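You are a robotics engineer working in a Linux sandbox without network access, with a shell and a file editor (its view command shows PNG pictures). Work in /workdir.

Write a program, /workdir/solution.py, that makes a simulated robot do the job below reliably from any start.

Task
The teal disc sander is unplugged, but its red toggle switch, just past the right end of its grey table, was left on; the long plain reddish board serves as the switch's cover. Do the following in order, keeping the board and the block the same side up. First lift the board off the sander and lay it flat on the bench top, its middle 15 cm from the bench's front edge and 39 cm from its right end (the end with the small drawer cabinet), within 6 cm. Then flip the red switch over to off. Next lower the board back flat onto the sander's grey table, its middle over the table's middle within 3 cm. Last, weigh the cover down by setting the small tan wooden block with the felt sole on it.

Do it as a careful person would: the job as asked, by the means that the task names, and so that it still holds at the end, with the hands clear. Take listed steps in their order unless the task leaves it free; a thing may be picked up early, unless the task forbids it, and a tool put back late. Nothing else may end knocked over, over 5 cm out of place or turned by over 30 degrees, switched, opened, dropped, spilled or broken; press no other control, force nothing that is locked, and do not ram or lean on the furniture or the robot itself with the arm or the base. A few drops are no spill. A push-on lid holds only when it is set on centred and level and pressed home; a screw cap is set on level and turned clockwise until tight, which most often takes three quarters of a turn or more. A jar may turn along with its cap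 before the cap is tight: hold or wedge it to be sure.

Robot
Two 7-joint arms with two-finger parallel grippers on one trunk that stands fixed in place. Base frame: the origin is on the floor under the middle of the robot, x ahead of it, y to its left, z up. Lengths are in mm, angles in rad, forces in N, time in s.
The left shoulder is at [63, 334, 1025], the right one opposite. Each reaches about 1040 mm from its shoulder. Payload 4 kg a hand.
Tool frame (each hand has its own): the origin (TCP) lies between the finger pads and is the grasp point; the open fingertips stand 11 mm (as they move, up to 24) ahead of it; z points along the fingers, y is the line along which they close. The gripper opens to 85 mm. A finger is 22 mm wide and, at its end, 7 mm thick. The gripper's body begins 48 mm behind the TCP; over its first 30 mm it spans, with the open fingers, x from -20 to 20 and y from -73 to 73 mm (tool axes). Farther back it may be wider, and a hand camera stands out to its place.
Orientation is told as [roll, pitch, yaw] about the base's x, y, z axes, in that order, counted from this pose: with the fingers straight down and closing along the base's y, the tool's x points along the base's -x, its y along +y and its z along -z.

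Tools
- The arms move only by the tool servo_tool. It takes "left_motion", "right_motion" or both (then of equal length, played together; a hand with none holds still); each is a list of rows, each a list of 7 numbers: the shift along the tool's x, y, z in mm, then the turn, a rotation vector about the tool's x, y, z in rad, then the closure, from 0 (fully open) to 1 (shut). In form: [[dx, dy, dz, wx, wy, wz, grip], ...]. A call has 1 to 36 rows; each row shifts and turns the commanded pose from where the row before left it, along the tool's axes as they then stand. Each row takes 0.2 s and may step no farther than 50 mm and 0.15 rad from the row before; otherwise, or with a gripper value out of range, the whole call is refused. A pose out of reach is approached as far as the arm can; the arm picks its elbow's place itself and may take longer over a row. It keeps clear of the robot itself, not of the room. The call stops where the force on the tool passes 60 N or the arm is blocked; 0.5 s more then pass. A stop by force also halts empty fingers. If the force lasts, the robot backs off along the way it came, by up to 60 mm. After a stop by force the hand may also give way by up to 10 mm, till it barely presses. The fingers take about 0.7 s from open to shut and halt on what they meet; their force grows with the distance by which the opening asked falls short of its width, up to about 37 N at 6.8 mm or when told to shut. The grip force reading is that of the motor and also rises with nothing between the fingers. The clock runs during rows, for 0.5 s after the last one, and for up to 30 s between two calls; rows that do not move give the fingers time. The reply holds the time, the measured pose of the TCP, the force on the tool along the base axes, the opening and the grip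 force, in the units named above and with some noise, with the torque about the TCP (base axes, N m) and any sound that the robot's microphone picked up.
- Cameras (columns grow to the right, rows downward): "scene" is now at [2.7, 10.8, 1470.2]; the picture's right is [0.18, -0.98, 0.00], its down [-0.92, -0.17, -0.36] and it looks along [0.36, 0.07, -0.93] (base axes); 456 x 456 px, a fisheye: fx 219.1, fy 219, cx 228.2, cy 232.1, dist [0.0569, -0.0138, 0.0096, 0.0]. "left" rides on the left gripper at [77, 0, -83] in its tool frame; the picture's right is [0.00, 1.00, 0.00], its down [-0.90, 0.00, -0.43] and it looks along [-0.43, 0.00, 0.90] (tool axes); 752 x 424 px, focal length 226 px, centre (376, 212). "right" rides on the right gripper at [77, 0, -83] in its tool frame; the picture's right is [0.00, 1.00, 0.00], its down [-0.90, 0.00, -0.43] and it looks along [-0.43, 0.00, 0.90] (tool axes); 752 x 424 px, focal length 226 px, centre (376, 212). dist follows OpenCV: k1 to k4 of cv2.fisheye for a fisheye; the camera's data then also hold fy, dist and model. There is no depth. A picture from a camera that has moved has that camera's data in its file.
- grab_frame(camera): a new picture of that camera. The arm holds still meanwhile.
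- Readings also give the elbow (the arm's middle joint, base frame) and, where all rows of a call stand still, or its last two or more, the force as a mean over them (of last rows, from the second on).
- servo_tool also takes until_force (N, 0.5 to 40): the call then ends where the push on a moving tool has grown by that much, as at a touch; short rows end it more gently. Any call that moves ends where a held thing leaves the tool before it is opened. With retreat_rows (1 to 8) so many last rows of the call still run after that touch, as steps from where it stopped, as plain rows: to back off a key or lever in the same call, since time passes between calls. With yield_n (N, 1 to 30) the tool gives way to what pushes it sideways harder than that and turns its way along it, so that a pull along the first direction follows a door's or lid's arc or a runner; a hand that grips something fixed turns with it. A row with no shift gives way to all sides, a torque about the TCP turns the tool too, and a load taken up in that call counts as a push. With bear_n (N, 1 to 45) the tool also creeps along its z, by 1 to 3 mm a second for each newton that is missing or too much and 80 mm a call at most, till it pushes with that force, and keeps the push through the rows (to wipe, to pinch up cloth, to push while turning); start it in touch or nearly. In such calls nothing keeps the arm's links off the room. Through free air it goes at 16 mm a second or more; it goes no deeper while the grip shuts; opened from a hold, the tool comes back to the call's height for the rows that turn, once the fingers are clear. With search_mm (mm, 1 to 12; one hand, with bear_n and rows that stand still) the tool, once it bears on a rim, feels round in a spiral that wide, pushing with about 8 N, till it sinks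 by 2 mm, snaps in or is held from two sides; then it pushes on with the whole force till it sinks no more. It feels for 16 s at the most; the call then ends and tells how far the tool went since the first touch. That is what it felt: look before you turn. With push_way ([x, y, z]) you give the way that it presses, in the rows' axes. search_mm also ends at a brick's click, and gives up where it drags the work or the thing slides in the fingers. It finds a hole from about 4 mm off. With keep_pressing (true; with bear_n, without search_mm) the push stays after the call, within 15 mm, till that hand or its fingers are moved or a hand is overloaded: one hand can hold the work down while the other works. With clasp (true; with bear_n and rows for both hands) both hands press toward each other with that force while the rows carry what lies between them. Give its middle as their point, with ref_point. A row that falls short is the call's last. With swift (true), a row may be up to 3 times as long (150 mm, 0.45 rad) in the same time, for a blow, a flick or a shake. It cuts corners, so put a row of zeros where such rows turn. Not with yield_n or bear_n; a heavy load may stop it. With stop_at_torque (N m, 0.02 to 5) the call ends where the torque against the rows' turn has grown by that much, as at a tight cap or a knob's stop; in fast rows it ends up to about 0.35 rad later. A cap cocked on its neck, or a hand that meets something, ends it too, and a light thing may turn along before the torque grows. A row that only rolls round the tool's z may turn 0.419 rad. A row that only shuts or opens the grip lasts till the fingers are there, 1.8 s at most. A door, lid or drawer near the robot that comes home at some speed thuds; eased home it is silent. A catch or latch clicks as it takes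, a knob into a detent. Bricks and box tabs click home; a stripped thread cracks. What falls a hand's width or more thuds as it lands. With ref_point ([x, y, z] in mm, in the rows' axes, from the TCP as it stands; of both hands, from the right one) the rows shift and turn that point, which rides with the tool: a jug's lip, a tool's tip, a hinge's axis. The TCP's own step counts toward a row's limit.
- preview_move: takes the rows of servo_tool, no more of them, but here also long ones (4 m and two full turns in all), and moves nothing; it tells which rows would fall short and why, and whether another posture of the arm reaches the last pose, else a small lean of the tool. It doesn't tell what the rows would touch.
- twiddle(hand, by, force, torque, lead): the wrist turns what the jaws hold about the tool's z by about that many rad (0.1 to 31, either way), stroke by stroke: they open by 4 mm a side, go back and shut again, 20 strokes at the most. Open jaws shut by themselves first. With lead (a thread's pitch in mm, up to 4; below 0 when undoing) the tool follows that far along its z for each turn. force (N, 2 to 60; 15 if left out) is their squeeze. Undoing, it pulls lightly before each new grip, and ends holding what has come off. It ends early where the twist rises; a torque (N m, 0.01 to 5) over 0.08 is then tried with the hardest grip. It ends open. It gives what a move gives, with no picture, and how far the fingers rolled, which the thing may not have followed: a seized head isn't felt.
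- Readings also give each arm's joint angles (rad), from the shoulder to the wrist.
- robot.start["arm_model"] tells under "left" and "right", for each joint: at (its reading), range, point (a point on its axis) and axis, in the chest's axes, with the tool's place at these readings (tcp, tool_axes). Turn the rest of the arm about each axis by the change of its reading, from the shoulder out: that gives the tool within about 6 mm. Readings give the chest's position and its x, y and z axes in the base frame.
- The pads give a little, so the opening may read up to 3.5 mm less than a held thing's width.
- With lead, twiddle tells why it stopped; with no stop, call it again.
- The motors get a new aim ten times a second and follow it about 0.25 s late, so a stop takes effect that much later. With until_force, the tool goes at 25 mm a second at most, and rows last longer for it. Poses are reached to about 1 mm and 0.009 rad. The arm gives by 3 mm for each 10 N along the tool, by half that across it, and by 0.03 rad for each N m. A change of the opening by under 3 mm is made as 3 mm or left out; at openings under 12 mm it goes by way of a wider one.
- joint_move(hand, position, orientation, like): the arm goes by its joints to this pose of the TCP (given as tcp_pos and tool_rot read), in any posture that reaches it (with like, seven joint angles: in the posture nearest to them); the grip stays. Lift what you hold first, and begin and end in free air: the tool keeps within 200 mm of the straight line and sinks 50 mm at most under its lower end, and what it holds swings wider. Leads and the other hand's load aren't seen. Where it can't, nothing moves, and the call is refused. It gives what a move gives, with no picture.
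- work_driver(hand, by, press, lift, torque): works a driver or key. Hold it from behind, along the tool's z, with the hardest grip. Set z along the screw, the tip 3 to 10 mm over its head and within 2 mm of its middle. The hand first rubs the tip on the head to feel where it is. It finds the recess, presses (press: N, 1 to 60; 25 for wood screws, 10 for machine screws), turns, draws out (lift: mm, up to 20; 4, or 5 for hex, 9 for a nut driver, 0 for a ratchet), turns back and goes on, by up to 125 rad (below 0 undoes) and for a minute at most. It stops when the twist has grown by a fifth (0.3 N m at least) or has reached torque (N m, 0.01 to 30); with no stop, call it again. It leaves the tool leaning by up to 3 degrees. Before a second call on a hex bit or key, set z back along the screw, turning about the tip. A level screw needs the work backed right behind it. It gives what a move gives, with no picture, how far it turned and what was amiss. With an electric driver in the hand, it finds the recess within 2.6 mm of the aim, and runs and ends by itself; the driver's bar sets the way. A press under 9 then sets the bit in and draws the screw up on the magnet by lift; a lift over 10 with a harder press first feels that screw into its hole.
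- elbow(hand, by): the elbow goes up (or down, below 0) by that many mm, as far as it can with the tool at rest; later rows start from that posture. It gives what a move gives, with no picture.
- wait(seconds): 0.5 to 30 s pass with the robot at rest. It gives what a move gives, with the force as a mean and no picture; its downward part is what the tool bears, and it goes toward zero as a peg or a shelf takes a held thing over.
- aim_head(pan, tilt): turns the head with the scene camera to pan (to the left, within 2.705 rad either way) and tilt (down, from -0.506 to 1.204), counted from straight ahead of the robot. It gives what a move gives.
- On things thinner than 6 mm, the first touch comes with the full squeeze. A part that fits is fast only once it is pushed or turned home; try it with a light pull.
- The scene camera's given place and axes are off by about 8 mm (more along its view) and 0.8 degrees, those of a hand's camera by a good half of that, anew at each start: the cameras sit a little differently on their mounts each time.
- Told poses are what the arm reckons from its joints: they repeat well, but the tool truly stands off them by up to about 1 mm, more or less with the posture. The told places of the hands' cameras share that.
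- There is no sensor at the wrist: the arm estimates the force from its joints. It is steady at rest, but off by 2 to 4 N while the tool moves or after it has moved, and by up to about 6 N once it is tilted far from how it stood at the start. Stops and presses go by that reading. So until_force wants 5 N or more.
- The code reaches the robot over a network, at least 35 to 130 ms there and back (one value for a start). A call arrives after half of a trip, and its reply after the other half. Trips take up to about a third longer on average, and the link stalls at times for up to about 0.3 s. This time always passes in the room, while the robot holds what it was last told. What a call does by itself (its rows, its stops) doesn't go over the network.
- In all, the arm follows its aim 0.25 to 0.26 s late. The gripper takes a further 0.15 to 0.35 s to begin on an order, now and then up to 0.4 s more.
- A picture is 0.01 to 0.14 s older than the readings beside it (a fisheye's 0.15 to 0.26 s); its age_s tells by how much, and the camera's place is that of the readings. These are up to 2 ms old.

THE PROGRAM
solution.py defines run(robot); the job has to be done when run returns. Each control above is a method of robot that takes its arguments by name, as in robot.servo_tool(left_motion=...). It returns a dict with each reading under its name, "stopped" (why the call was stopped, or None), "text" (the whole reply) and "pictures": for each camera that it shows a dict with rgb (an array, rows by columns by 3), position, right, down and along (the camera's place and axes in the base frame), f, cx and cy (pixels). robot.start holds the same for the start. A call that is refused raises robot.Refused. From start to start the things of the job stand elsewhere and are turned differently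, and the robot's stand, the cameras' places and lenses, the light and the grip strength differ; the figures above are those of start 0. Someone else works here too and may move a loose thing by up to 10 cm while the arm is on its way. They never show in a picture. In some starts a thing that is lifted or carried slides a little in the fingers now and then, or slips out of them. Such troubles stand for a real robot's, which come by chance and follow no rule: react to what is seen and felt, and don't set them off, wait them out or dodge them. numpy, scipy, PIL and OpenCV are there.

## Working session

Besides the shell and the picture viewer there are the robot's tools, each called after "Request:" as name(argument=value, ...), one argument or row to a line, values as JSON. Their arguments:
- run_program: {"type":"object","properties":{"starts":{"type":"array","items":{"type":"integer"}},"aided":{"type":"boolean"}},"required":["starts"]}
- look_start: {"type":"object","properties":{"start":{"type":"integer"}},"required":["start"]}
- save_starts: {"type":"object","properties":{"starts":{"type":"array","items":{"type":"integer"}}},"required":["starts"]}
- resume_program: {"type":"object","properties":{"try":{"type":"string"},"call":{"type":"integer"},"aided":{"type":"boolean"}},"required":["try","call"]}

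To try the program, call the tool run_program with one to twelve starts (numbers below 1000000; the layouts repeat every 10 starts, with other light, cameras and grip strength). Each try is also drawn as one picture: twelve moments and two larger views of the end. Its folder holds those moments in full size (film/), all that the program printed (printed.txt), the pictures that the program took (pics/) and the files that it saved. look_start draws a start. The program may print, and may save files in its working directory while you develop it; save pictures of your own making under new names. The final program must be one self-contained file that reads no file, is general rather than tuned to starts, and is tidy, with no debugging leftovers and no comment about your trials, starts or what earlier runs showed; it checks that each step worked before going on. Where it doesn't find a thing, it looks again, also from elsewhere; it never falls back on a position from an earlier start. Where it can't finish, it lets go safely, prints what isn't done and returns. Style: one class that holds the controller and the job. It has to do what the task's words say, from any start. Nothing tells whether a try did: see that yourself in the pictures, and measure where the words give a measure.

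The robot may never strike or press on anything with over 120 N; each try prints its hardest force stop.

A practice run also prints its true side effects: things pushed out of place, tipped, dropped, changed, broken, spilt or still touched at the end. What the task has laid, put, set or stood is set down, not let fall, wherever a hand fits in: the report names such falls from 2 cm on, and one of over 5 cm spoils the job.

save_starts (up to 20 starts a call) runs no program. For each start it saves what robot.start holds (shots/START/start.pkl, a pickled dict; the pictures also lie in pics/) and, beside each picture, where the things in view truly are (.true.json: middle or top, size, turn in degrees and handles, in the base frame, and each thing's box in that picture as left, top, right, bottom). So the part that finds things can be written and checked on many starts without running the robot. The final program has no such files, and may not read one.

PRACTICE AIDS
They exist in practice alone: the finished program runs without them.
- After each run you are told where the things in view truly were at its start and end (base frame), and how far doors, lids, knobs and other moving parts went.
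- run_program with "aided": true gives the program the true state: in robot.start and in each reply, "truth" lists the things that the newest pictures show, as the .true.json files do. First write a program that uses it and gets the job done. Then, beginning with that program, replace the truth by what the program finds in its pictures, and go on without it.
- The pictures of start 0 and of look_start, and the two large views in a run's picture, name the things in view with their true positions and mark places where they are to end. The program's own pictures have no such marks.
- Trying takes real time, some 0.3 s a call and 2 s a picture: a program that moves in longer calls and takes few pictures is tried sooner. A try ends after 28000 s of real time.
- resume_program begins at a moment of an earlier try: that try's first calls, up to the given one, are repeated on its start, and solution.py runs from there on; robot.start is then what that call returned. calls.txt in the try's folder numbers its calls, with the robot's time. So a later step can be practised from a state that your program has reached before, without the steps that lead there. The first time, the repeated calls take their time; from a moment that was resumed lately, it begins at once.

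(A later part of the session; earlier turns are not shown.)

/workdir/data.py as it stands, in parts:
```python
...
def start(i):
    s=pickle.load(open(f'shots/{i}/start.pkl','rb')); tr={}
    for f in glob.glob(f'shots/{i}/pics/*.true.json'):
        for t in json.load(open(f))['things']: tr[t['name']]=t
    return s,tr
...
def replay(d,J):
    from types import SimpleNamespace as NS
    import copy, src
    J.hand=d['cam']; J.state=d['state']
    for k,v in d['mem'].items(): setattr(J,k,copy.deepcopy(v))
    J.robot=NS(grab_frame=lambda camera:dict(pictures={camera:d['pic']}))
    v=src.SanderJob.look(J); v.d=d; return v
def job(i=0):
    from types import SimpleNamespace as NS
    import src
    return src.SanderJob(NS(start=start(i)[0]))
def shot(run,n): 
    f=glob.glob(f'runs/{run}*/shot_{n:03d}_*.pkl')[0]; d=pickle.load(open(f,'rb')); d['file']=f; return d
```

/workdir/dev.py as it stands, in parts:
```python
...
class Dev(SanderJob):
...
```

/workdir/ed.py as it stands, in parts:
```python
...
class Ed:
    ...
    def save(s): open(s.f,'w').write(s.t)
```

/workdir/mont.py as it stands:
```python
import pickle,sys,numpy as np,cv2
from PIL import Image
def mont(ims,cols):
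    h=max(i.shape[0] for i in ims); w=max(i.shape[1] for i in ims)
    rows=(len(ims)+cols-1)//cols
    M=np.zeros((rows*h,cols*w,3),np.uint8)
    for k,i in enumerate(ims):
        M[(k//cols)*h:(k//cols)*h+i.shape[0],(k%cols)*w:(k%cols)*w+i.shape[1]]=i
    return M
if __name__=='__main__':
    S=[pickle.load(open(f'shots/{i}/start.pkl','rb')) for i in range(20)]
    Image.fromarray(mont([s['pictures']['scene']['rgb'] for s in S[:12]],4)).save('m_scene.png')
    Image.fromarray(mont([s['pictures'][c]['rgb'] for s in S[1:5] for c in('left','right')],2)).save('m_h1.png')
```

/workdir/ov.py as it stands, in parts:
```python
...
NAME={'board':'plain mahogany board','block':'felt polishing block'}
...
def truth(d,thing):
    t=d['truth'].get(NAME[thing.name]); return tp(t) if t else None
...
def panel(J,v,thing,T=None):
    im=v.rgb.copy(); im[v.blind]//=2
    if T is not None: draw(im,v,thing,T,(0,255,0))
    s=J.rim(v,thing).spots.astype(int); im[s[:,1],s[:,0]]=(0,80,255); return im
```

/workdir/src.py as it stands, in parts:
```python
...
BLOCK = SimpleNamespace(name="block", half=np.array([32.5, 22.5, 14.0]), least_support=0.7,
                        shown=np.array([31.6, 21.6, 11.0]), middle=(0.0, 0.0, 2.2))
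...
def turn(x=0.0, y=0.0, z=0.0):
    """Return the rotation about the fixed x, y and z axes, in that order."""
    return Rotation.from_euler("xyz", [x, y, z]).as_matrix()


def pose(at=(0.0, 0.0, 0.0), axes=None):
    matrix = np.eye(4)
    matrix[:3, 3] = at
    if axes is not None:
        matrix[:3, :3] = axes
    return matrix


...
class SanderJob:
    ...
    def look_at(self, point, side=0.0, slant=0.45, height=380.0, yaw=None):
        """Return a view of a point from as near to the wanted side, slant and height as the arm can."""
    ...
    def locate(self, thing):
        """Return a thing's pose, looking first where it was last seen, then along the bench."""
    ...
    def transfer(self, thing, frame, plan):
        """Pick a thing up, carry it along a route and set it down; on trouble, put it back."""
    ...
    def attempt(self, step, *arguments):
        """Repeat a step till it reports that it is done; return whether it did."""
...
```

```bash
cd /workdir; sed -n 760,1062p src.py; cat dev.py
```

```text
                ways.append((backed(centred, -6), 1 - quarter % 2, 0.5 * (quarter % 2)))
        return [SimpleNamespace(pose=backed(tip, tip_ahead(2 * thing.half[axis])), axis=axis, cost=cost,
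                                width=2 * thing.half[axis], opening=min(OPEN, 2 * thing.half[axis] + 26))
                for tip, axis, cost in ways]

    def obstacles(self, thing):
        """Return the posed boxes, besides the sander's body, that a carried thing has to miss."""
        boxes = [(self.sander, LEVER_BOX)]
        if thing is BLOCK and BOARD.name in self.seen:
            boxes.append((self.seen[BOARD.name], (-BOARD.half, BOARD.half)))
        return boxes

    def routes(self, thing, begin, end):
        """Return the ways that a thing might be carried, as lists of its poses up to above the end."""
        clear = raised(begin, 10)
        if abs(moved(inv(self.sander), [begin[:3, 3]])[0, 1]) < 200:
            clear[:3, 3] -= 6 * self.sander[:3, 0]
        level = pose(clear[:3, 3], turn(z=heading(begin)) if tilt(begin) < 0.9 else begin[:3, :3])
        front = self.sander @ pose((-50, 190 * np.sign(moved(inv(self.sander), [begin[:3, 3] + end[:3, 3]
                                                                                - self.sander[:3, 3]])[0, 1]), 0))
        turned = next(iter(along([level, end], np.inf, apart(level, end)[1] / 1.9 + 1e-6)[1:]))
        detours = ([], [pose(end[:3, 3], level[:3, :3])], [pose(level[:3, 3], end[:3, :3])],
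                   [pose(front[:3, 3], level[:3, :3])], [pose(front[:3, 3], end[:3, :3])],
                   [pose(front[:3, 3], turned[:3, :3])])
        low = max(begin[2, 3], end[2, 3]) + CARRY_HEIGHT
        high = self.rests(thing)[-1] + CARRY_HEIGHT
        return [[clear, *(raised(stop, height - stop[2, 3]) for stop in (level, *detour, end)),
                 raised(end, CARRY_HEIGHT)] for height in sorted({low, max(low, high)}) for detour in detours]

    def plan(self, thing, begin, goals):
        """Return the easiest hand, grip and route that take a thing to one of some (cost, pose) goals."""
        boxes, body = self.obstacles(thing), box_edges(thing.half, 17 if thing is BOARD else 3)
        ends = np.array([end for _, end in goals])
        resting = moved(raised(ends, 2), body)
        gaps = self.gap(resting, boxes)
        end_costs = (np.array([cost for cost, _ in goals]) + np.clip(20 - gaps, 0, None) / 15
                     + np.where(gaps > 5, 0.3 * self.clutter(resting), np.inf))
        options = []
        for hand, grip in itertools.product(SIDES, self.grips(thing)):
            points = hand_points(grip.width, grip.opening)
            tools = np.concatenate([begin[None], ends]) @ grip.pose
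            if tools[0, 2, 2] > -0.4 or self.leeway(hand, tools[:1]) < 0.05:
                continue
            costs = np.max([self.strain(hand, backed(tools, by), points, boxes) for by in (0, HOVER)], axis=0)
            if np.isfinite(costs[0]):
                costs += self.clutter(moved(tools, points)) + 2 * (1 + tools[:, 2, 2])
                failures = sum(hand == other and within(tools[0], tool, 15, 0.2) for other, tool in self.failed_grips)
                costs = costs[0] + costs[1:] + end_costs + grip.cost + failures + 0.5 * (hand != self.hand)
                options += [(cost + 0.2 * apart(begin, end)[1], hand, grip, end)
                            for cost, end in zip(costs, ends) if np.isfinite(cost)]

        best = SimpleNamespace(cost=np.inf)
        for cost, hand, grip, end in sorted(options, key=lambda option: option[0])[:150]:
            if cost >= best.cost:
                break
            points = np.concatenate([hand_points(grip.width), moved(inv(grip.pose), body)])
            for route in self.routes(thing, begin, end):
                tools = along([stop @ grip.pose for stop in route], 20, 0.1)
                strain = self.strain(hand, tools, points, boxes)
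                total = cost + strain[2:].max() + 0.004 * len(tools)
                if total < best.cost:
                    total += 0.3 * self.clutter(moved(tools[::2], points)).max()
                if total < best.cost:
                    best = SimpleNamespace(cost=total, hand=hand, grip=grip, route=route, end=end)
        return best if np.isfinite(best.cost) else None

    # --------------------------------------------------------- handling a thing

    def locate(self, thing):
        """Return a thing's pose, looking first where it was last seen, then along the bench."""
        spots = [(0, 0), (0, -300), (0, 300)] if thing is BOARD else [(0, 320), (0, 0), (0, -350), (100, 550)]
        spots = list(moved(self.sander, [(x, y, -TABLE_HEIGHT) for x, y in spots]))
        if thing.name in self.seen:
            spots.insert(0, self.seen[thing.name][:3, 3])
        for spot in spots:
            self.engage(self.nearest_hand(spot))
            frame = self.find([self.look_at(spot, side) for side in (0.7, -0.7)], thing, spot, 400)
            if frame is not None and norm(frame[:2, 3] - spot[:2]) > 120:
                spot = frame[:3, 3]
                frame = self.find([self.look_at(spot, side) for side in (-0.7, 0.7)], thing, spot, 300)
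            if frame is not None:
                self.seen[thing.name] = frame
                return frame
        raise RuntimeError(f"the {thing.name} is not in sight")

    def look_again(self, thing, frame):
        """Return a thing's pose as seen from close by; raise if it is no longer about there."""
        support, frame = self.best_fit([self.look()], thing, [frame], FLAT, 10)
        if support < 0.45:
            raise RuntimeError(f"the {thing.name} is not where it was")
        return frame

    def take(self, thing, frame, grip):
        """Close the fingers on a thing."""
        self.travel(backed(frame @ grip.pose, HOVER))
        self.set_opening(grip.opening)
        frame = self.look_again(thing, frame)
        tool = frame @ grip.pose
        self.go([backed(tool, HOVER - 5)], 15)
        self.move([tool], 5, until_force=8)
        if not within(self.tool(), tool, 2 + thing.half[2] / 3, 0.05):
            raise RuntimeError(f"the fingers met something on their way to the {thing.name}")
        if not within(self.look_again(thing, frame), frame, 7, 0.12):
            raise RuntimeError(f"the {thing.name} has moved")
        self.set_down_gently.discard(thing.name)
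        self.set_opening(0.0)
        if not self.holds(grip):
            raise RuntimeError(f"the fingers did not close squarely on the {thing.name}")

    def holds(self, grip):
        return self.opening[self.hand] == 0 and abs(self.grip_width() - grip.width) < 4

    def grip_as_seen(self, thing, grip, held):
        """Return the tool's pose in the frame of the thing that it holds, which may have slid."""
        if not self.holds(grip):
            raise RuntimeError(f"the {thing.name} has slipped")
        freedom = np.array([15.0, 15.0, 8.0, 0.0, 0.0, 0.0])
        freedom[3 + grip.axis] = 0.15
        expected = self.tool() @ inv(held)
        support, frame = self.best_fit([self.look()], thing, [expected], freedom, 10)
        if support > thing.least_support and not within(frame, expected, 4, 0.04):
            return inv(frame) @ self.tool()
        return held

    def set_down(self, tool, opening):
        """Lower what the hand holds till it rests, about at a pose of the tool, and let go of it."""
        for _ in range(3):
            before = self.tool()[2, 3]
            stopped = self.move([raised(tool, -30)], 3, until_force=7)
            height = self.tool()[2, 3]
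            if not stopped or height < tool[2, 3] + 3 or before - height < 2:
                break
        if not stopped or "force" not in stopped:
            raise RuntimeError("nothing took the load over")
        self.set_opening(opening)

    def transfer(self, thing, frame, plan):
        """Pick a thing up, carry it along a route and set it down; on trouble, put it back."""
        self.engage(plan.hand)
        grip, held, passed = plan.grip, plan.grip.pose, []
        try:
            self.take(thing, frame, grip)
            passed.append(self.tool())
            self.go([plan.route[0] @ held], 6)
            for stop in plan.route[1:]:
                if not within(self.tool(), stop @ held, 2, 0.02):
                    passed.append(self.tool())
                    self.seen[thing.name] = stop
                    self.go([stop @ held], 25, 0.08)
                    held = self.grip_as_seen(thing, grip, held)
            self.go([raised(plan.end @ held, 15)], 8, 0.05)
            self.set_down(plan.end @ held, grip.opening)
            self.seen[thing.name] = plan.end
            self.set_down_gently.add(thing.name)
        except RuntimeError:
            self.failed_grips.append((self.hand, frame @ grip.pose))
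            if passed and self.holds(grip):
                self.seen[thing.name] = frame
                self.move([*passed[:0:-1], raised(passed[0], 10)], 25, 0.08)
                self.move([raised(passed[0], -15)], 3, until_force=7)
            raise
        finally:
            self.set_opening(grip.opening)
            self.move([backed(self.tool(), HOVER)], 20)

    def attempt(self, step, *arguments):
        """Repeat a step till it reports that it is done; return whether it did."""
        for _ in range(TRIES):
            try:
                if step(*arguments):
                    return True
            except RuntimeError as trouble:
                print(f"Trying again: {trouble}")
        return False

    def bring(self, thing, goals, arrived):
        """Return whether a thing has been set down where it belongs; if not, take it there."""
        frame = self.locate(thing)
        if thing.name in self.set_down_gently and arrived(frame):
            return True
        plan = self.plan(thing, frame, goals) or self.plan(thing, frame, self.stopovers(thing, frame))
        if plan is None:
            raise RuntimeError(f"there is no way to move the {thing.name}")
        self.transfer(thing, frame, plan)
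        return False

    def stopovers(self, thing, frame):
        """Return places near a thing from which it may be easier to take than where it is."""
        side = np.sign(moved(inv(self.sander), [frame[:3, 3]])[0, 1])
        places = [(x, side * y, thing.half[2] - TABLE_HEIGHT) for x in (-60, 0, 60) for y in (200, 270, 340)]
        goals = [self.sander @ pose(place, turn(z=yaw))
                 for place in places for yaw in np.arange(12) * np.pi / 6]
        if thing is BOARD:
            goals += [self.sander @ pose((-20, 0, thing.half[2]), turn(z=yaw)) for yaw in (0, np.pi)]
        return [(0.0, goal) for goal in goals if not within(goal, frame, 20, 0.4)]

    # ------------------------------------------------------------------ the job

    def find_sander(self):
        """Park both arms and find roughly where the sander stands."""
        for yaw in (0.0, -0.8, 0.8):
            sightings = []
            for self.hand in SIDES:
                if self.swing(self.parking(yaw)):
                    sightings.append(self.spot_sander(self.look()))
            self.sander = max(sightings, key=lambda sighting: sighting[0], default=(0, None))[1]
            if self.sander is not None:
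                return True
        return False

    def survey(self):
        """Measure the bench's corner and the sander's table."""
        self.engage(self.nearest_hand(moved(self.sander, [(0, -120, 0)])[0]))
        corner = table = None
        for x, y in ((60, -120), (60, -280), (0, 0), (120, -420), (120, 60)):
            spot = moved(self.sander, [(x, y, -TABLE_HEIGHT)])[0]
            view = self.look_at(spot, slant=AIM_BELOW, height=450, yaw=heading(self.sander))
            if corner is None:
                self.corner = corner = self.find_corner(view)
            if corner is not None:
                table = self.find_table(view)
            if table is not None:
                self.sander = table
                return True
        return False

    def lay_board_aside(self):
        place = self.corner @ pose((*ASIDE, BOARD.half[2]))
        goals = [(norm(shift) / 60, place @ pose(shift, turn(z=yaw)))
                 for shift in ((0, 0, 0), (-22, -10, 0)) for yaw in np.arange(24) * np.pi / 12]
        return self.bring(BOARD, goals, lambda board: tilt(board) < 0.05 and within(board, place, 45, np.inf))

    def switch_off(self):
        """Return whether the switch shows off; if not, push its knob toward the front with shut fingers."""
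        spot = moved(self.sander, [SWITCH_PIVOT])[0]
        self.engage(self.nearest_hand(spot))
        for side in (0.0, 0.8, -0.8):
            view = self.look_at(spot, side, slant=0.15, yaw=heading(self.sander))
            table = self.find_table(view)
            if table is not None:
                self.sander = table
            knob = self.find_knob(view)
            if knob is not None:
                break
        else:
            raise RuntimeError("the switch is not in sight")
        if knob[0] < SWITCH_PIVOT[0] - 5:
            return True

        tips = [knob + offset for offset in ((27, 0, 50), (27, 0, -8), (-8, 0, -8))]
        turns = itertools.product((0, 0.15, -0.15), (0, 0.2, -0.2, 0.4, -0.4),
                                  np.add.outer((np.pi / 2, -np.pi / 2), (0, 0.3, -0.3)).ravel())
        strokes = [np.array([backed(self.sander @ pose(tip, turn(*angles) @ DOWN), tip_ahead(0)) for tip in tips])
                   for angles in turns]
        costs = [self.strain(self.hand, stroke, hand_points(0), []).max() + 1 + stroke[0, 2, 2]
                 + 1 - abs(stroke[0, :3, 1] @ self.sander[:3, 0]) for stroke in strokes]
        if not np.isfinite(min(costs)):
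            raise RuntimeError("the switch is out of reach")
        above, beside, over = strokes[np.argmin(costs)]
        self.set_opening(0.0)
        self.travel(above)
        try:
            self.go([beside], 5, until_force=8)
            self.move([over], 3, until_force=35)
            self.move([raised(along([over, beside], 7, 1)[1], 4)], 5)
        finally:
            self.move([raised(self.tool(), 55)], 15)
        return False

    def covers(self, board):
        offset = moved(inv(self.sander), [board[:3, 3]])[0] - (0, 0, BOARD.half[2])
        return tilt(board) < 0.05 and norm(offset) < 18 and abs(board[:3, 1] @ self.sander[:3, 1]) > 0.98

    def cover_switch(self):
        goals = [(0.0, self.sander @ pose((-2, 0, BOARD.half[2]), turn(z=yaw))) for yaw in (0, np.pi)]
        return self.bring(BOARD, goals, self.covers)

    def weighs_down(self, block):
        offset = moved(inv(self.seen[BOARD.name]), [block[:3, 3]])[0] - (0, 0, BOARD.half[2] + BLOCK.half[2])
        return tilt(block) < 0.1 and np.all(np.abs(offset) < (15, 70, 6))

    def weigh_down(self):
        board = self.seen[BOARD.name]
        goals = [(abs(y) / 80, board @ pose((0, y, BOARD.half[2] + BLOCK.half[2]), turn(z=yaw)))
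                 for y in (0, 40, -40) for yaw in np.arange(16) * np.pi / 8]
        return self.bring(BLOCK, goals, self.weighs_down)

    def run(self):
        steps = [("finding the sander", self.find_sander),
                 ("measuring the bench and the sander's table", self.survey),
                 ("laying the board on the bench", self.lay_board_aside),
                 ("flipping the switch to off", self.switch_off),
                 ("laying the board back on the sander's table", self.cover_switch),
                 ("setting the block on the board", self.weigh_down)]
        while steps and self.attempt(steps[0][1]):
            steps.pop(0)
        if self.sander is not None:
            self.attempt(lambda: self.travel(self.parking()) or True)
        print("Not done: " + "; ".join(name for name, _ in steps) if steps else "The job is done.")


def run(robot):
    SanderJob(robot).run()


# ---- development wrapper
import pickle as _pk, time as _time, sys as _sys
np.set_printoptions(precision=1, suppress=True, linewidth=200)
class Dev(SanderJob):
    n = 0
    def log(s, *a): print(f"{s.state['clock']:5.0f}", *a)
    def loc(s, T):
        if T is None: return 'None'
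        D = inv(s.sander) @ T
        return f"({D[0,3]:.1f},{D[1,3]:.1f},{D[2,3]:.1f} y{np.degrees(heading(D)):.1f} t{np.degrees(tilt(D)):.1f})"
    def look(s):
        r = s.robot.grab_frame(camera=s.hand); real = s.robot
        s.robot = SimpleNamespace(grab_frame=lambda camera: r)
        try: v = SanderJob.look(s)
        finally: s.robot = real
        f = _sys._getframe(1); tag = f.f_code.co_name + '-' + f.f_back.f_code.co_name.strip('<>')
        if f.f_back.f_code.co_name[0] == '<': tag += '-' + f.f_back.f_back.f_code.co_name
        _pk.dump(dict(pic=r['pictures'][s.hand], cam=s.hand, tag=tag, truth={t['name']: t for t in r.get('truth') or []}, state={k: x for k, x in s.state.items() if k not in ('pictures', 'arm_model')},
                      mem={k: getattr(s, k) for k in ('bench_tint', 'mount_error', 'bench_height', 'corner', 'sander', 'seen', 'opening')}), open(f'shot_{s.n:03d}_{tag}.pkl', 'wb'))
        s.n += 1
        return v
    def servo(s, steps, **k):
        r = SanderJob.servo(s, steps, **k)
        snd = [l for l in s.state['text'].split('\n') if 'heard' in l]
        if r and 'as much as' not in r or snd or r and _sys._getframe(2).f_code.co_name != 'set_down': s.log('  servo', (r or '')[:80], snd, 'F', s.state[s.hand + '_wrist_force'], 'w', s.grip_width(), s.loc(s.tool())[:22])
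        return r
    def go(s, way, *a, **k):
        try: SanderJob.go(s, way, *a, **k)
        finally:
            d, t = apart(s.tool(), way[-1]); q = np.array(s.state[s.hand + '_joint angles'])
            if d > 3 or t > .025 or abs(q[2]) > 1.0: s.log(f'  go err {d:.1f} {t:.3f}', q.round(2).tolist(), s.joints(s.hand, way[-1][None])[0].round(2).tolist())
    def swing(s, tool):
        r = SanderJob.swing(s, tool)
        if not r: s.log('  swing refused')
        return r
    def calibrate(s, views):
        r = SanderJob.calibrate(s, views); E = s.mount_error.get(s.hand, np.eye(4))
        s.log('calib', s.hand, r, E[:3, 3], np.degrees(Rotation.from_matrix(E[:3, :3]).as_rotvec()).round(2).tolist(), round(s.bench_height, 1)); return r
    def survey(s):
        r = SanderJob.survey(s); s.log('survey', r, s.sander[:3, 3], round(np.degrees(heading(s.sander)), 2), 'corner', s.loc(s.corner)); return r
    def find(s, views, thing, near, radius):
        t = _time.process_time(); r = SanderJob.find(s, views, thing, near, radius)
        s.log(f'#{s.n-1} find', thing.name, s.loc(r), '' if r is None else f'{s.support(views, thing, r):.2f}', f'{_time.process_time()-t:.1f}s'); return r
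    def best_fit(s, views, thing, guesses, freedom, slack):
        r = SanderJob.best_fit(s, views, thing, guesses, freedom, slack); who = _sys._getframe(1).f_code.co_name
        if who == 'find' and r[1] is not None and (freedom is FLAT and r[0] < .85 or freedom is FREE and slack < 20): s.log('   fit', 'flat' if freedom is FLAT else 'free', f'{r[0]:.2f}', s.loc(r[1]))
        if who != 'find' and r[1] is not None and (r[0] < .7 or not within(guesses[0], r[1], 4, .04)) and who != 'find_table':
            D = inv(guesses[0]) @ r[1]; s.log(f' #{s.n-1}', who, f'{r[0]:.2f}', D[:3, 3], np.degrees(Rotation.from_matrix(D[:3, :3]).as_rotvec()))
        return r
    def find_knob(s, view):
        r = SanderJob.find_knob(s, view); s.log(f'#{s.n-1} knob', r); return r
    def plan(s, thing, begin, goals):
        t = _time.process_time(); r = SanderJob.plan(s, thing, begin, goals)
        if r is None: s.log('plan None')
        else:
            G = r.grip.pose; s.log('plan', r.hand, f'c{r.cost:.2f} grip', G[:3, 3], 'cam', G[:3, 0].round(2).tolist(), 'stops', len(r.route), s.loc(r.end), f'{_time.process_time()-t:.1f}s')
        return r
def run(robot):
    import builtins, io, contextlib
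    buf = io.StringIO()
    try:
        with contextlib.redirect_stdout(buf): Dev(robot).run()
    finally:
        open('log.txt', 'w').write(buf.getvalue())
        L = buf.getvalue().split('\n')
        print('\n'.join(l[:110] for l in L if l[:3] in ('Try', 'Not', 'The')))
```

```bash
cd /workdir; for s in 24 20 22; do echo == $s; cut -c1-190 runs/008_start$s/log.txt; done
```

```text
== 24
   27 calib right True [-0.8 -5.7  2.1] [-0.61, 0.02, 0.5] 881.4
   32 survey True [ 638.4  -49.5 1011.4] 0.02 corner (-162.3,-644.8,-130.0 y0.1 t0.0)
   49 #7 find board (21.8,1.9,6.0 y-0.1 t0.0) 0.93 0.4s
   49 plan right c3.02 grip [   0.  -118.    14.7] cam [-0.0, 1.0, 0.0] stops 5 (-34.9,-264.6,-124.0 y45.1 t0.0) 2.8s
   71  #11 grip_as_seen 1.00 [ 0.1 -3.3 -2.7] [-0.4  0.  -0. ]
   98 #15 find board (-35.3,-265.1,-124.0 y45.3 t0.0) 0.96 0.4s
  103 #16 knob [  45.8 -120.6  -38. ]
  118   servo  ['heard: click'] F [-0.2, -0.6, 0.4] w 0.0 (37.5,-130.4,-22.9 y90
  130 #17 knob [  16.2 -120.5  -38. ]
  151 #19 find board (-35.3,-264.9,-124.0 y45.4 t0.0) 0.99 0.4s
  151 plan right c2.77 grip [   0.  -108.    14.7] cam [-0.0, 1.0, 0.0] stops 4 (-2.0,-0.0,6.0 y0.0 t0.0) 1.0s
  198 #25 find board (-2.5,-2.4,6.0 y0.3 t0.0) 1.00 0.4s
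  222 calib left True [-0.2  1.8  8. ] [-0.09, -0.38, 0.09] 881.4
  245 #30 find block (39.8,419.7,-116.0 y5.0 t0.0) 1.00 0.5s
  245 plan left c2.14 grip [-0.  -3.  11.3] cam [-0.0, -0.97, -0.26] stops 4 (-2.5,-2.4,26.0 y-89.7 t0.0) 0.8s
  254  #31 look_again 0.22 [ 3.8 -6.5  0. ] [  0.    0.  -13.1]
Trying again: the block is not where it was
  277 #33 find block (73.5,357.0,-116.0 y3.4 t0.0) 1.00 0.6s
  277 plan left c0.55 grip [-4.1  0.  15.3] cam [0.97, -0.0, 0.26] stops 5 (-2.5,-2.4,26.0 y-22.2 t0.0) 0.6s
  301  #38 grip_as_seen 0.78 [-1.3 -0.  -5.7] [ 0.  -5.5  0. ]
  310   go err 18.7 0.026 [0.6, 0.99, -0.66, 0.02, 0.69, 1.92, -0.21] [0.6, 0.95, 0.0, 0.02, 0.04, 1.93, -0.2]
Trying again: the left arm fell short of its goal
  330    fit flat 0.83 (-2.4,-2.0,26.0 y156.7 t0.0)
  330 #41 find block (-2.4,-2.0,26.0 y156.7 t0.0) 0.83 0.5s
The job is done.
== 20
   28 calib right True [-0.3  2.9  8.8] [-0.19, -0.08, -0.94] 882.0
   33 survey True [ 590.4  -53.  1012. ] 0.38 corner (-164.7,-645.4,-130.0 y-0.1 t0.0)
   52 #7 find board (-31.7,0.4,6.0 y-0.1 t0.0) 0.99 0.4s
   52 plan right c0.65 grip [ 0.   0.  14.7] cam [-0.0, -1.0, 0.0] stops 5 (-14.0,-255.7,-124.0 y44.9 t0.0) 2.7s
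   60  #8 look_again 0.76 [ 1.4 -6.6  0. ] [0.  0.  0.1]
   63  #9 look_again 0.53 [-1.4 -0.   0. ] [0.  0.  0.9]
   68  #10 grip_as_seen 0.95 [  0.7 -26.6  -3.8] [-0.5 -0.   0. ]
   70  #11 grip_as_seen 0.95 [ 0.  -5.2  0.2] [0.3 0.  0. ]
   72  #12 grip_as_seen 0.93 [-0.1 16.2 -5.5] [-0.7 -0.   0. ]
   74  #13 grip_as_seen 0.93 [ 0.2  9.8 -0.4] [-0.9 -0.   0. ]
  103 #15 find board (-21.6,-247.8,-124.0 y44.9 t0.0) 0.92 0.4s
  107 #16 knob [  44.9 -119.3  -38. ]
  124   servo  ['heard: click'] F [1.7, 1.0, 1.6] w 0.0 (37.1,-128.8,-24.0 y90
  137 #17 knob [  15.4 -118.8  -38. ]
  157 #19 find board (-21.4,-247.7,-124.0 y45.0 t0.0) 0.99 0.3s
  157 plan right c1.85 grip [   0.  -118.    14.7] cam [-0.0, 1.0, 0.0] stops 4 (-2.0,0.0,6.0 y0.0 t0.0) 0.7s
  182  #22 grip_as_seen 1.00 [ 1.5 -3.2 -2.6] [-0.  0.  0.]
  185  #23 grip_as_seen 1.00 [-0.3  0.8 -9.1] [-4.2 -0.   0. ]
  207 #26 find board (-2.2,0.4,6.0 y0.4 t0.0) 0.88 0.3s
  232 calib left True [0.2 4.3 0.2] [0.01, 0.47, -0.14] 882.0
  258    fit flat 0.81 (159.5,354.0,-116.0 y120.9 t0.0)
  258    fit free 0.81 (169.5,350.5,-129.3 y117.1 t7.6)
  258 #31 find block (159.5,354.0,-116.0 y120.9 t0.0) 0.81 1.0s
  272 #33 find block (157.6,350.2,-116.0 y121.2 t0.0) 0.93 0.3s
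  272 plan left c1.25 grip [ 0.   3.  11.3] cam [0.0, 0.97, -0.26] stops 5 (-2.2,0.4,26.0 y112.9 t0.0) 1.3s
  289  #34 look_again 0.80 [ 3.9 -1.2  0. ] [ 0.  0. -1.]
  292  #35 look_again 0.70 [-0.1 -0.6  0. ] [0.  0.  0.6]
  297   servo stopped in row 7 (left hand): the held thing left the tool; the commanded pose i ['heard: thud'] F [0.3, -1.4, -0.5] w 25.5 (155.0,349.8,62.5 y-14
Trying again: the left arm was stopped: stopped in row 7 (left hand): the held thing left the tool; the commanded pose is now the measured one
  324 #37 find block (106.2,288.9,-116.0 y43.1 t0.0) 1.00 0.5s
  324 plan left c1.38 grip [-4.1  0.  15.3] cam [0.97, -0.0, 0.26] stops 5 (-2.2,0.4,26.0 y0.4 t0.0) 0.7s
  337  #38 look_again 0.82 [1.4 3.8 0. ] [0.  0.  0.3]
  345  #40 grip_as_seen 0.98 [-0.6 -0.4 -0.8] [-0.  -2.9 -0. ]
  350  #42 grip_as_seen 0.96 [-1.2  0.1 -6.1] [-0.  -4.7  0. ]
  377    fit flat 0.80 (0.0,-1.2,26.0 y1.4 t0.0)
  377 #45 find block (0.0,-1.2,26.0 y1.4 t0.0) 0.80 0.6s
The job is done.
== 22
   31 calib right True [-1.3 -0.8 -6.4] [0.21, 0.11, -0.09] 880.0
   40 survey True [ 345.4 -486.7 1010. ] -44.86 corner (-161.8,-649.0,-130.0 y0.1 t0.0)
   59 #7 find board (15.9,4.9,6.0 y179.8 t0.0) 1.00 0.3s
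   59 plan right c2.39 grip [  0.  118.   14.7] cam [-0.0, 1.0, 0.0] stops 5 (-34.6,-268.7,-124.0 y-119.9 t0.0) 2.4s
  112 #15 find board (-33.2,-269.7,-124.0 y60.2 t0.0) 1.00 0.4s
  121 #16 knob [  46. -121.  -38.]
  136   servo  ['heard: click'] F [1.6, -1.6, 2.4] w 0.0 (38.6,-129.7,-23.3 y90
  148 #17 knob [  16.1 -120.7  -38. ]
  170 #19 find board (-32.1,-269.5,-124.0 y60.4 t0.0) 1.00 0.4s
  170 plan right c2.34 grip [   0.  -108.    14.7] cam [-0.0, -1.0, 0.0] stops 4 (-2.0,0.0,6.0 y-0.0 t0.0) 0.8s
  182  #20 look_again 0.01 [ 0.  -0.1  0. ] [0.  0.  0.1]
Trying again: the board is not where it was
  207 #22 find board (67.4,-267.9,-124.0 y60.5 t0.0) 1.00 0.3s
  207 plan right c9.15 grip [   0.  -115.1   16.1] cam [-0.0, -0.99, 0.15] stops 5 (-2.0,0.0,6.0 y-0.0 t0.0) 0.7s
  263 #29 find board (-1.3,-0.6,6.0 y179.5 t0.0) 1.00 0.4s
  288 #31 find block (-132.0,296.0,-116.0 y47.5 t0.0) 1.00 0.6s
  304 #33 find block (-131.2,297.4,-116.0 y48.0 t0.0) 0.99 0.3s
  304 plan right c1.74 grip [ 0.   0.  15.9] cam [1.0, -0.0, 0.0] stops 5 (-1.3,-0.6,26.0 y-0.5 t0.0) 2.1s
  325  #36 grip_as_seen 1.00 [0.8 1.8 3.1] [ 0.  -4.1 -0. ]
  327  #37 grip_as_seen 1.00 [-1.3 -1.  -1.9] [0.  4.2 0. ]
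  329  #38 grip_as_seen 0.83 [-3.1 -1.5 -3.7] [ 0.  -1.1  0. ]
  360 #41 find block (1.6,1.3,26.0 y-179.5 t0.0) 0.96 0.6s
The job is done.
```

```bash
cd /workdir; cat data.py ov.py ed.py; ls runs/008_start20 | head -70 | tr '\n' ' '; python -c "
import pickle,glob
d=pickle.load(open(glob.glob('runs/008_start20/shot_037*')[0],'rb')); 
for k,v in d['truth'].items(): print(k,v)
"
```

```text
import pickle,glob,json,numpy as np,cv2
from scipy.spatial.transform import Rotation as Rot
def pose(p=(0,0,0),R=np.eye(3)):
    T=np.eye(4);T[:3,:3]=R;T[:3,3]=p;return T
def turn(x=0.,y=0.,z=0.): return Rot.from_euler('xyz',[x,y,z]).as_matrix()
def tp(t): return pose(t.get('centre',t.get('top')),turn(z=np.radians(t.get('yaw',0))))
def proj(p,P):
    P=np.asarray(P,float)-p['position']; z=P@p['along']
    return np.stack([p['cx']+p['f']*(P@p['right'])/z,p['cy']+p['f']*(P@p['down'])/z],-1)
def ap(T,P): return np.asarray(P,float)@T[:3,:3].T+T[:3,3]
def start(i):
    s=pickle.load(open(f'shots/{i}/start.pkl','rb')); tr={}
    for f in glob.glob(f'shots/{i}/pics/*.true.json'):
        for t in json.load(open(f))['things']: tr[t['name']]=t
    return s,tr
def shots(pat,tag='*'):
    for f in sorted(glob.glob(f'runs/{pat}/shot_[0-9][0-9]_{tag}.pkl')+glob.glob(f'runs/{pat}/shot_[0-9][0-9][0-9]_{tag}.pkl')):
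        d=pickle.load(open(f,'rb')); d['file']=f; yield d
def replay(d,J):
    from types import SimpleNamespace as NS
    import copy, src
    J.hand=d['cam']; J.state=d['state']
    for k,v in d['mem'].items(): setattr(J,k,copy.deepcopy(v))
    J.robot=NS(grab_frame=lambda camera:dict(pictures={camera:d['pic']}))
    v=src.SanderJob.look(J); v.d=d; return v
def job(i=0):
    from types import SimpleNamespace as NS
    import src
    return src.SanderJob(NS(start=start(i)[0]))
def shot(run,n): 
    f=glob.glob(f'runs/{run}*/shot_{n:03d}_*.pkl')[0]; d=pickle.load(open(f,'rb')); d['file']=f; return d
from data import *
import src as S, sys
from PIL import Image
from mont import mont
inv=np.linalg.inv
NAME={'board':'plain mahogany board','block':'felt polishing block'}
def draw(im,v,thing,T,col):
    m,sp,_=S.SanderJob.silhouette(v,thing,T)
    for a,b in zip(m,sp):
        q=S.pixels(v,np.array([a-b,a+b])); cv2.line(im,tuple((q[0]*16).astype(int)),tuple((q[1]*16).astype(int)),col,1,cv2.LINE_AA,4)
def truth(d,thing):
    t=d['truth'].get(NAME[thing.name]); return tp(t) if t else None
def crop(im,v,p,r=110,z=2):
    c=S.pixels(v,S.moved(inv(v.eye),[p]))[0].astype(int); im=np.pad(im,((r,r),(r,r),(0,0))); c=np.clip(c,0,[751,423])
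    return cv2.resize(im[c[1]:c[1]+2*r,c[0]:c[0]+2*r],None,fx=z,fy=z,interpolation=cv2.INTER_NEAREST)
def panel(J,v,thing,T=None):
    im=v.rgb.copy(); im[v.blind]//=2
    if T is not None: draw(im,v,thing,T,(0,255,0))
    s=J.rim(v,thing).spots.astype(int); im[s[:,1],s[:,0]]=(0,80,255); return im
import sys
class Ed:
    def __init__(s,f='src.py'): s.f=f; s.t=open(f).read()
    def r(s,a,b,n=1):
        assert s.t.count(a)>=1,('missing',a); assert n==0 or s.t.count(a)==n,('count',s.t.count(a),a); s.t=s.t.replace(a,b)
    def between(s,a,b,new):
        i=s.t.index(a); j=s.t.index(b,i+1); s.t=s.t[:i]+new+s.t[j:]
    def save(s): open(s.f,'w').write(s.t)
calls.txt film film.png log.txt pics printed.txt shot_000_find_sander-attempt.pkl shot_001_find_sander-attempt.pkl shot_002_look_at-engage.pkl shot_003_look_at-engage.pkl shot_004_look_at-engage.pkl shot_005_look_at-survey.pkl shot_006_look_at-locate.pkl shot_007_look_at-locate.pkl shot_008_look_again-take.pkl shot_009_look_again-take.pkl shot_010_grip_as_seen-transfer.pkl shot_011_grip_as_seen-transfer.pkl shot_012_grip_as_seen-transfer.pkl shot_013_grip_as_seen-transfer.pkl shot_014_look_at-locate.pkl shot_015_look_at-locate.pkl shot_016_look_at-switch_off.pkl shot_017_look_at-switch_off.pkl shot_018_look_at-locate.pkl shot_019_look_at-locate.pkl shot_020_look_again-take.pkl shot_021_look_again-take.pkl shot_022_grip_as_seen-transfer.pkl shot_023_grip_as_seen-transfer.pkl shot_024_grip_as_seen-transfer.pkl shot_025_look_at-locate.pkl shot_026_look_at-locate.pkl shot_027_look_at-engage.pkl shot_028_look_at-engage.pkl shot_029_look_at-engage.pkl shot_030_look_at-locate.pkl shot_031_look_at-locate.pkl shot_032_look_at-locate.pkl shot_033_look_at-locate.pkl shot_034_look_again-take.pkl shot_035_look_again-take.pkl shot_036_look_at-locate.pkl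 shot_037_look_at-locate.pkl shot_038_look_again-take.pkl shot_039_look_again-take.pkl shot_040_grip_as_seen-transfer.pkl shot_041_grip_as_seen-transfer.pkl shot_042_grip_as_seen-transfer.pkl shot_043_grip_as_seen-transfer.pkl shot_044_look_at-locate.pkl shot_045_look_at-locate.pkl solution.py plain mahogany board {'name': 'plain mahogany board', 'centre': [587.0, -53.0, 1016.0], 'size': [60.0, 320.0, 12.0], 'yaw': 0.0, 'tilt': 0, 'foot_top_z': [1010.0, 1022.0]}
side bench top {'name': 'side bench top', 'top': [738.0, 30.0, 880.0], 'size': [1448.0, 608.0], 'yaw': -90.0}
sander table {'name': 'sander table', 'top': [590.0, -50.0, 1010.0], 'size': [100.0, 190.0], 'yaw': 0.0}
felt polishing block {'name': 'felt polishing block', 'centre': [692.0, 238.0, 894.0], 'size': [65.0, 45.0, 28.0], 'yaw': -137.0, 'tilt': 0, 'foot_top_z': [880.0, 908.0]}
oil bottle cap {'name': 'oil bottle cap', 'centre': [800.0, 520.0, 1043.0], 'size': [32.0, 32.0, 16.0], 'yaw': -90.0, 'tilt': 0, 'foot_top_z': [1035.0, 1051.0]}
oil pot {'name': 'oil pot', 'centre': [610.0, 444.0, 910.0], 'size': [90.0, 88.0, 60.0], 'yaw': 0.0, 'tilt': 0, 'foot_top_z': [880.0, 940.0]}
oil bottle {'name': 'oil bottle', 'centre': [800.0, 520.0, 964.0], 'size': [64.0, 64.0, 168.0], 'yaw': -90.0, 'tilt': 0, 'foot_top_z': [880.0, 1048.0]}
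water sprayer trigger {'name': 'water sprayer trigger', 'centre': [819.0, 624.0, 1060.0], 'handles': [[812.0, 624.0, 1055.0]], 'moves': 'turns', 'axis': [0.0, -1.0, 0.0], 'pivot': [823.0, 624.0, 1083.0], 'now': -0.0, 'shut_open': [0.0, 20.0]}
wax tin {'name': 'wax tin', 'centre': [580.0, 204.0, 895.0], 'size': [90.0, 90.0, 30.0], 'yaw': -90.0, 'tilt': 0, 'foot_top_z': [880.0, 909.0]}
mixing cup {'name': 'mixing cup', 'centre': [610.0, 574.0, 910.0], 'size': [90.0, 88.0, 60.0], 'yaw': 0.0, 'tilt': 0, 'foot_top_z': [880.0, 940.0]}
water sprayer {'name': 'water sprayer', 'centre': [850.0, 624.0, 992.0], 'size': [99.0, 52.0, 225.0], 'yaw': 0.0, 'tilt': 0, 'foot_top_z': [880.0, 1105.0]}
disc sander plug {'name': 'disc sander plug', 'centre': [911.0, 200.0, 901.0], 'size': [36.0, 40.0, 43.0], 'yaw': 0.0, 'tilt': 0, 'foot_top_z': [880.0, 923.0]}
left side bench drawer {'name': 'left side bench drawer', 'centre': [614.0, 529.0, 758.0], 'handles': [[444.0, 529.0, 778.0]], 'moves': 'slides', 'axis': [-1.0, 0.0, 0.0], 'now': 0.0, 'shut_open': [0.0, 385.0]}
paint brush {'name': 'paint brush', 'centre': [680.0, 704.0, 887.0], 'size': [176.0, 41.0, 13.0], 'yaw': 175.0, 'tilt': 0, 'foot_top_z': [880.0, 893.0], 'handles': [[731.0, 700.0, 886.0]]}
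disc sander cord {'name': 'disc sander cord', 'centre': [905.0, 88.0, 911.0], 'corners': [[911.0, 170.0, 913.0], [850.0, -20.0, 910.0], [876.0, -14.0, 902.0], [941.0, 137.0, 932.0]], 'top_z': 954.0}
sanding disc {'name': 'sanding disc', 'centre': [654.0, -50.0, 1015.0], 'moves': 'turns', 'axis': [-1.0, 0.0, 0.0], 'pivot': [650.0, -50.0, 1015.0], 'now': 0.0, 'shut_open': [0.0, 360.0]}
```

```bash
cd /workdir; cat mont.py; cat > t7.py <<'E'
from ov import *
J=job(0); ims=[]
for run,n,thing in [('008_start20',10,S.BOARD),('008_start20',12,S.BOARD),('008_start20',13,S.BOARD),('008_start24',38,S.BLOCK),('008_start20',42,S.BLOCK),('008_start20',37,S.BLOCK)]:
    d=shot(run,n); v=replay(d,J); T=truth(d,thing); print(n,d['truth'].get(NAME[thing.name]))
    ims.append(panel(J,v,thing,None))
Image.fromarray(np.vstack([np.hstack(ims[i:i+2]) for i in (0,2,4)])).save('v.png')
E
python t7.py
```

```text
import pickle,sys,numpy as np,cv2
from PIL import Image
def mont(ims,cols):
    h=max(i.shape[0] for i in ims); w=max(i.shape[1] for i in ims)
    rows=(len(ims)+cols-1)//cols
    M=np.zeros((rows*h,cols*w,3),np.uint8)
    for k,i in enumerate(ims):
        M[(k//cols)*h:(k//cols)*h+i.shape[0],(k%cols)*w:(k%cols)*w+i.shape[1]]=i
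    return M
if __name__=='__main__':
    S=[pickle.load(open(f'shots/{i}/start.pkl','rb')) for i in range(20)]
    Image.fromarray(mont([s['pictures']['scene']['rgb'] for s in S[:12]],4)).save('m_scene.png')
    Image.fromarray(mont([s['pictures'][c]['rgb'] for s in S[1:5] for c in('left','right')],2)).save('m_h1.png')
10 {'name': 'plain mahogany board', 'centre': [552.0, -46.0, 1040.0], 'size': [60.0, 320.0, 12.0], 'yaw': 0.0, 'tilt': 0, 'foot_top_z': [1033.0, 1048.0]}
12 {'name': 'plain mahogany board', 'centre': [551.0, -282.0, 1039.0], 'size': [60.0, 320.0, 12.0], 'yaw': 46.0, 'tilt': 1, 'foot_top_z': [1032.0, 1047.0]}
13 {'name': 'plain mahogany board', 'centre': [561.0, -294.0, 914.0], 'size': [60.0, 320.0, 12.0], 'yaw': 45.0, 'tilt': 0, 'foot_top_z': [907.0, 920.0]}
38 {'name': 'felt polishing block', 'centre': [636.0, -53.0, 1056.0], 'size': [65.0, 45.0, 28.0], 'yaw': 158.0, 'tilt': 2, 'foot_top_z': [1041.0, 1071.0]}
42 {'name': 'felt polishing block', 'centre': [587.0, -54.0, 1056.0], 'size': [65.0, 45.0, 28.0], 'yaw': -179.0, 'tilt': 0, 'foot_top_z': [1041.0, 1070.0]}
37 {'name': 'felt polishing block', 'centre': [692.0, 238.0, 894.0], 'size': [65.0, 45.0, 28.0], 'yaw': -137.0, 'tilt': 0, 'foot_top_z': [880.0, 908.0]}
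```

View /workdir/v.png

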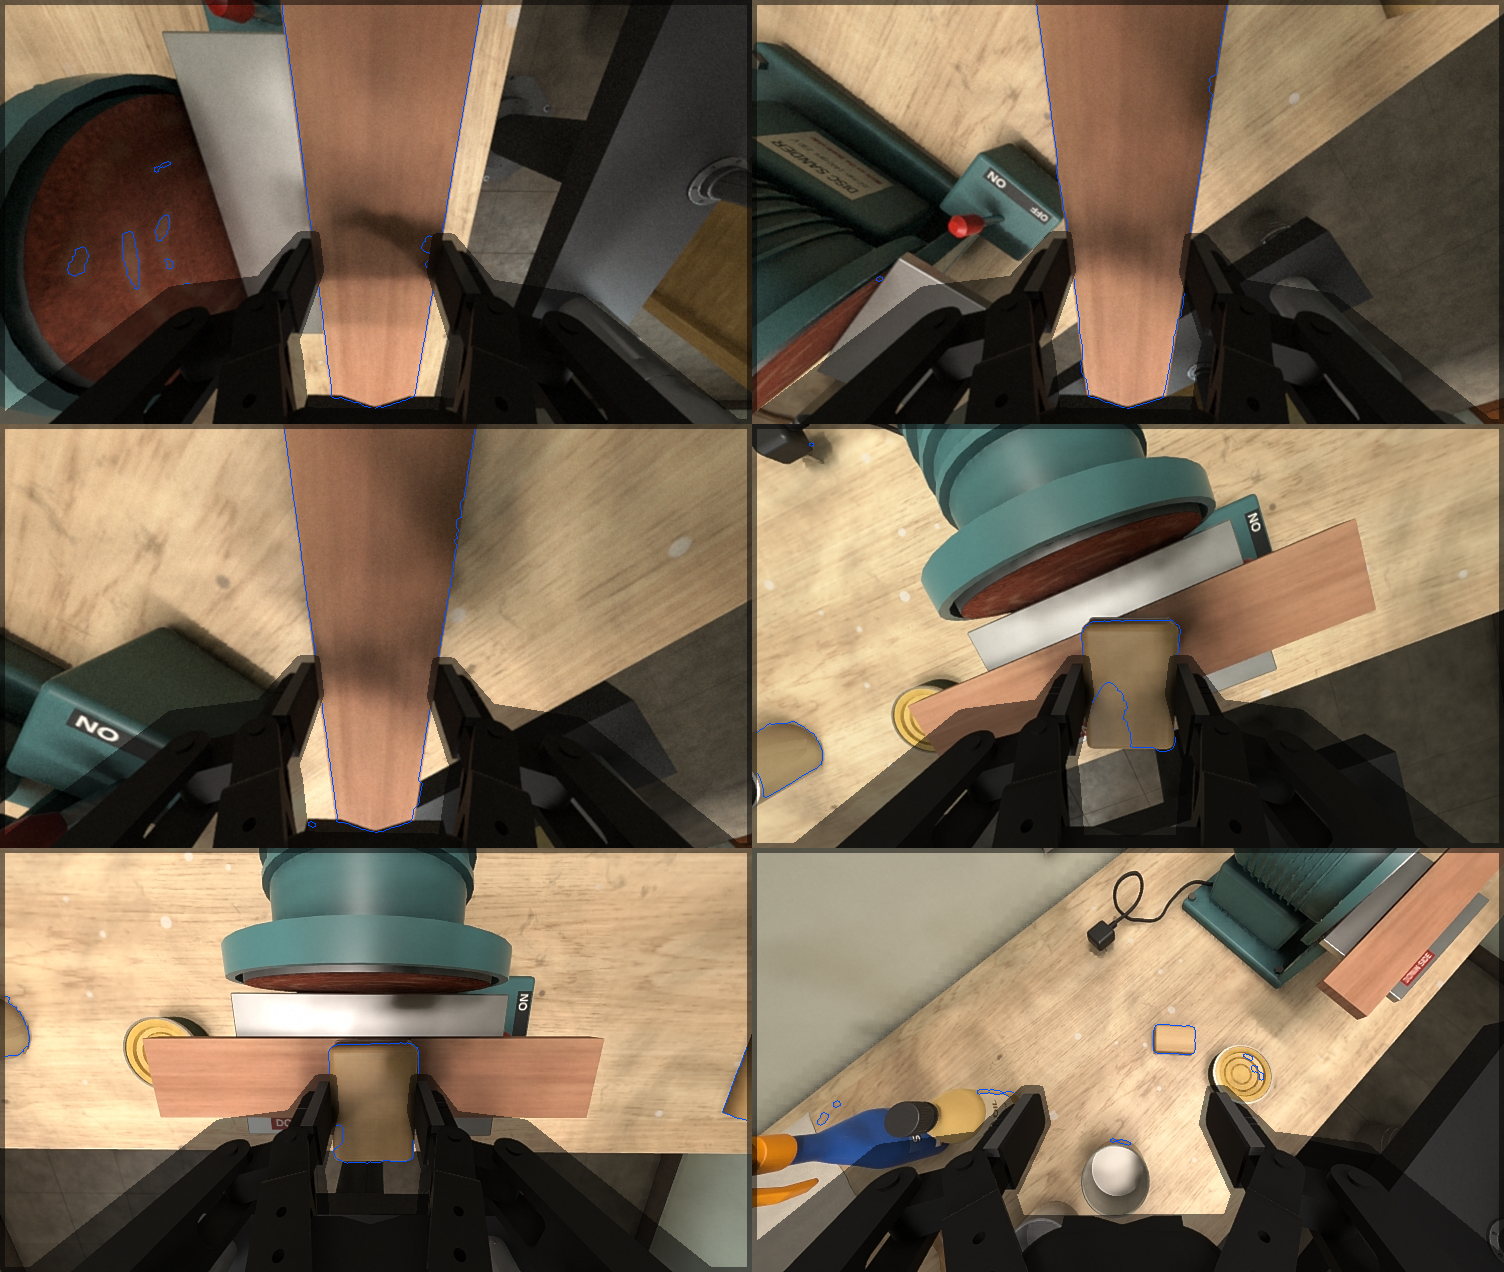

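```bash
cd /workdir; cat mk.sh; cat > exp_tip.py <<'E'

# ---- experiment: tip the block over and take pictures
def run(robot):
    import io, contextlib
    buf = io.StringIO()
    try:
        with contextlib.redirect_stdout(buf):
            s = Dev(robot); s.attempt(s.find_sander); s.attempt(s.survey)
            frame = s.locate(BLOCK)
            k = int(abs(robot.start['left_tcp_pos'][0]) * 10) % 2
            for name, R, h in ([('A', turn(x=np.pi/2), 22.5), ('U', turn(x=np.pi), 14)] if k else [('B', turn(y=np.pi/2), 32.5), ('U', turn(y=np.pi), 14)]):
                goals = [(0.0, pose((frame[0,3]+dx, frame[1,3]+dy, s.bench_height + h), turn(z=yaw) @ R)) for yaw in np.arange(12) * np.pi / 6 for dx, dy in ((0,0),(50,0),(-50,0),(0,50),(0,-50))]
                plan = s.plan(BLOCK, frame, goals)
                if plan is None: print('Not planned', name); break
                s.look_again = lambda thing, f: f
                s.grip_as_seen = lambda thing, grip, held: held
                try: s.transfer(BLOCK, frame, plan)
                except RuntimeError as e: print('Trying', e); break
                frame = plan.end
                print('The', name, s.n)
                for side in (0.7, -0.7): s.look_at(frame[:3, 3], side)
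    finally:
        open('log.txt', 'w').write(buf.getvalue())
        print('\n'.join(l[:110] for l in buf.getvalue().split('\n') if l[:3] in ('Try', 'Not', 'The')))
E
cat src.py dev.py exp_tip.py > solution.py; python -c "
from data import *
for i in range(20): print(i,int(abs(start(i)[0]['left_tcp_pos'][0])*10)%2,end='; ')"
```

```text
cat src.py dev.py > solution.py
0 0; 1 0; 2 1; 3 0; 4 0; 5 1; 6 1; 7 0; 8 0; 9 1; 10 0; 11 0; 12 0; 13 0; 14 0; 15 1; 16 0; 17 0; 18 0; 19 1; 
```

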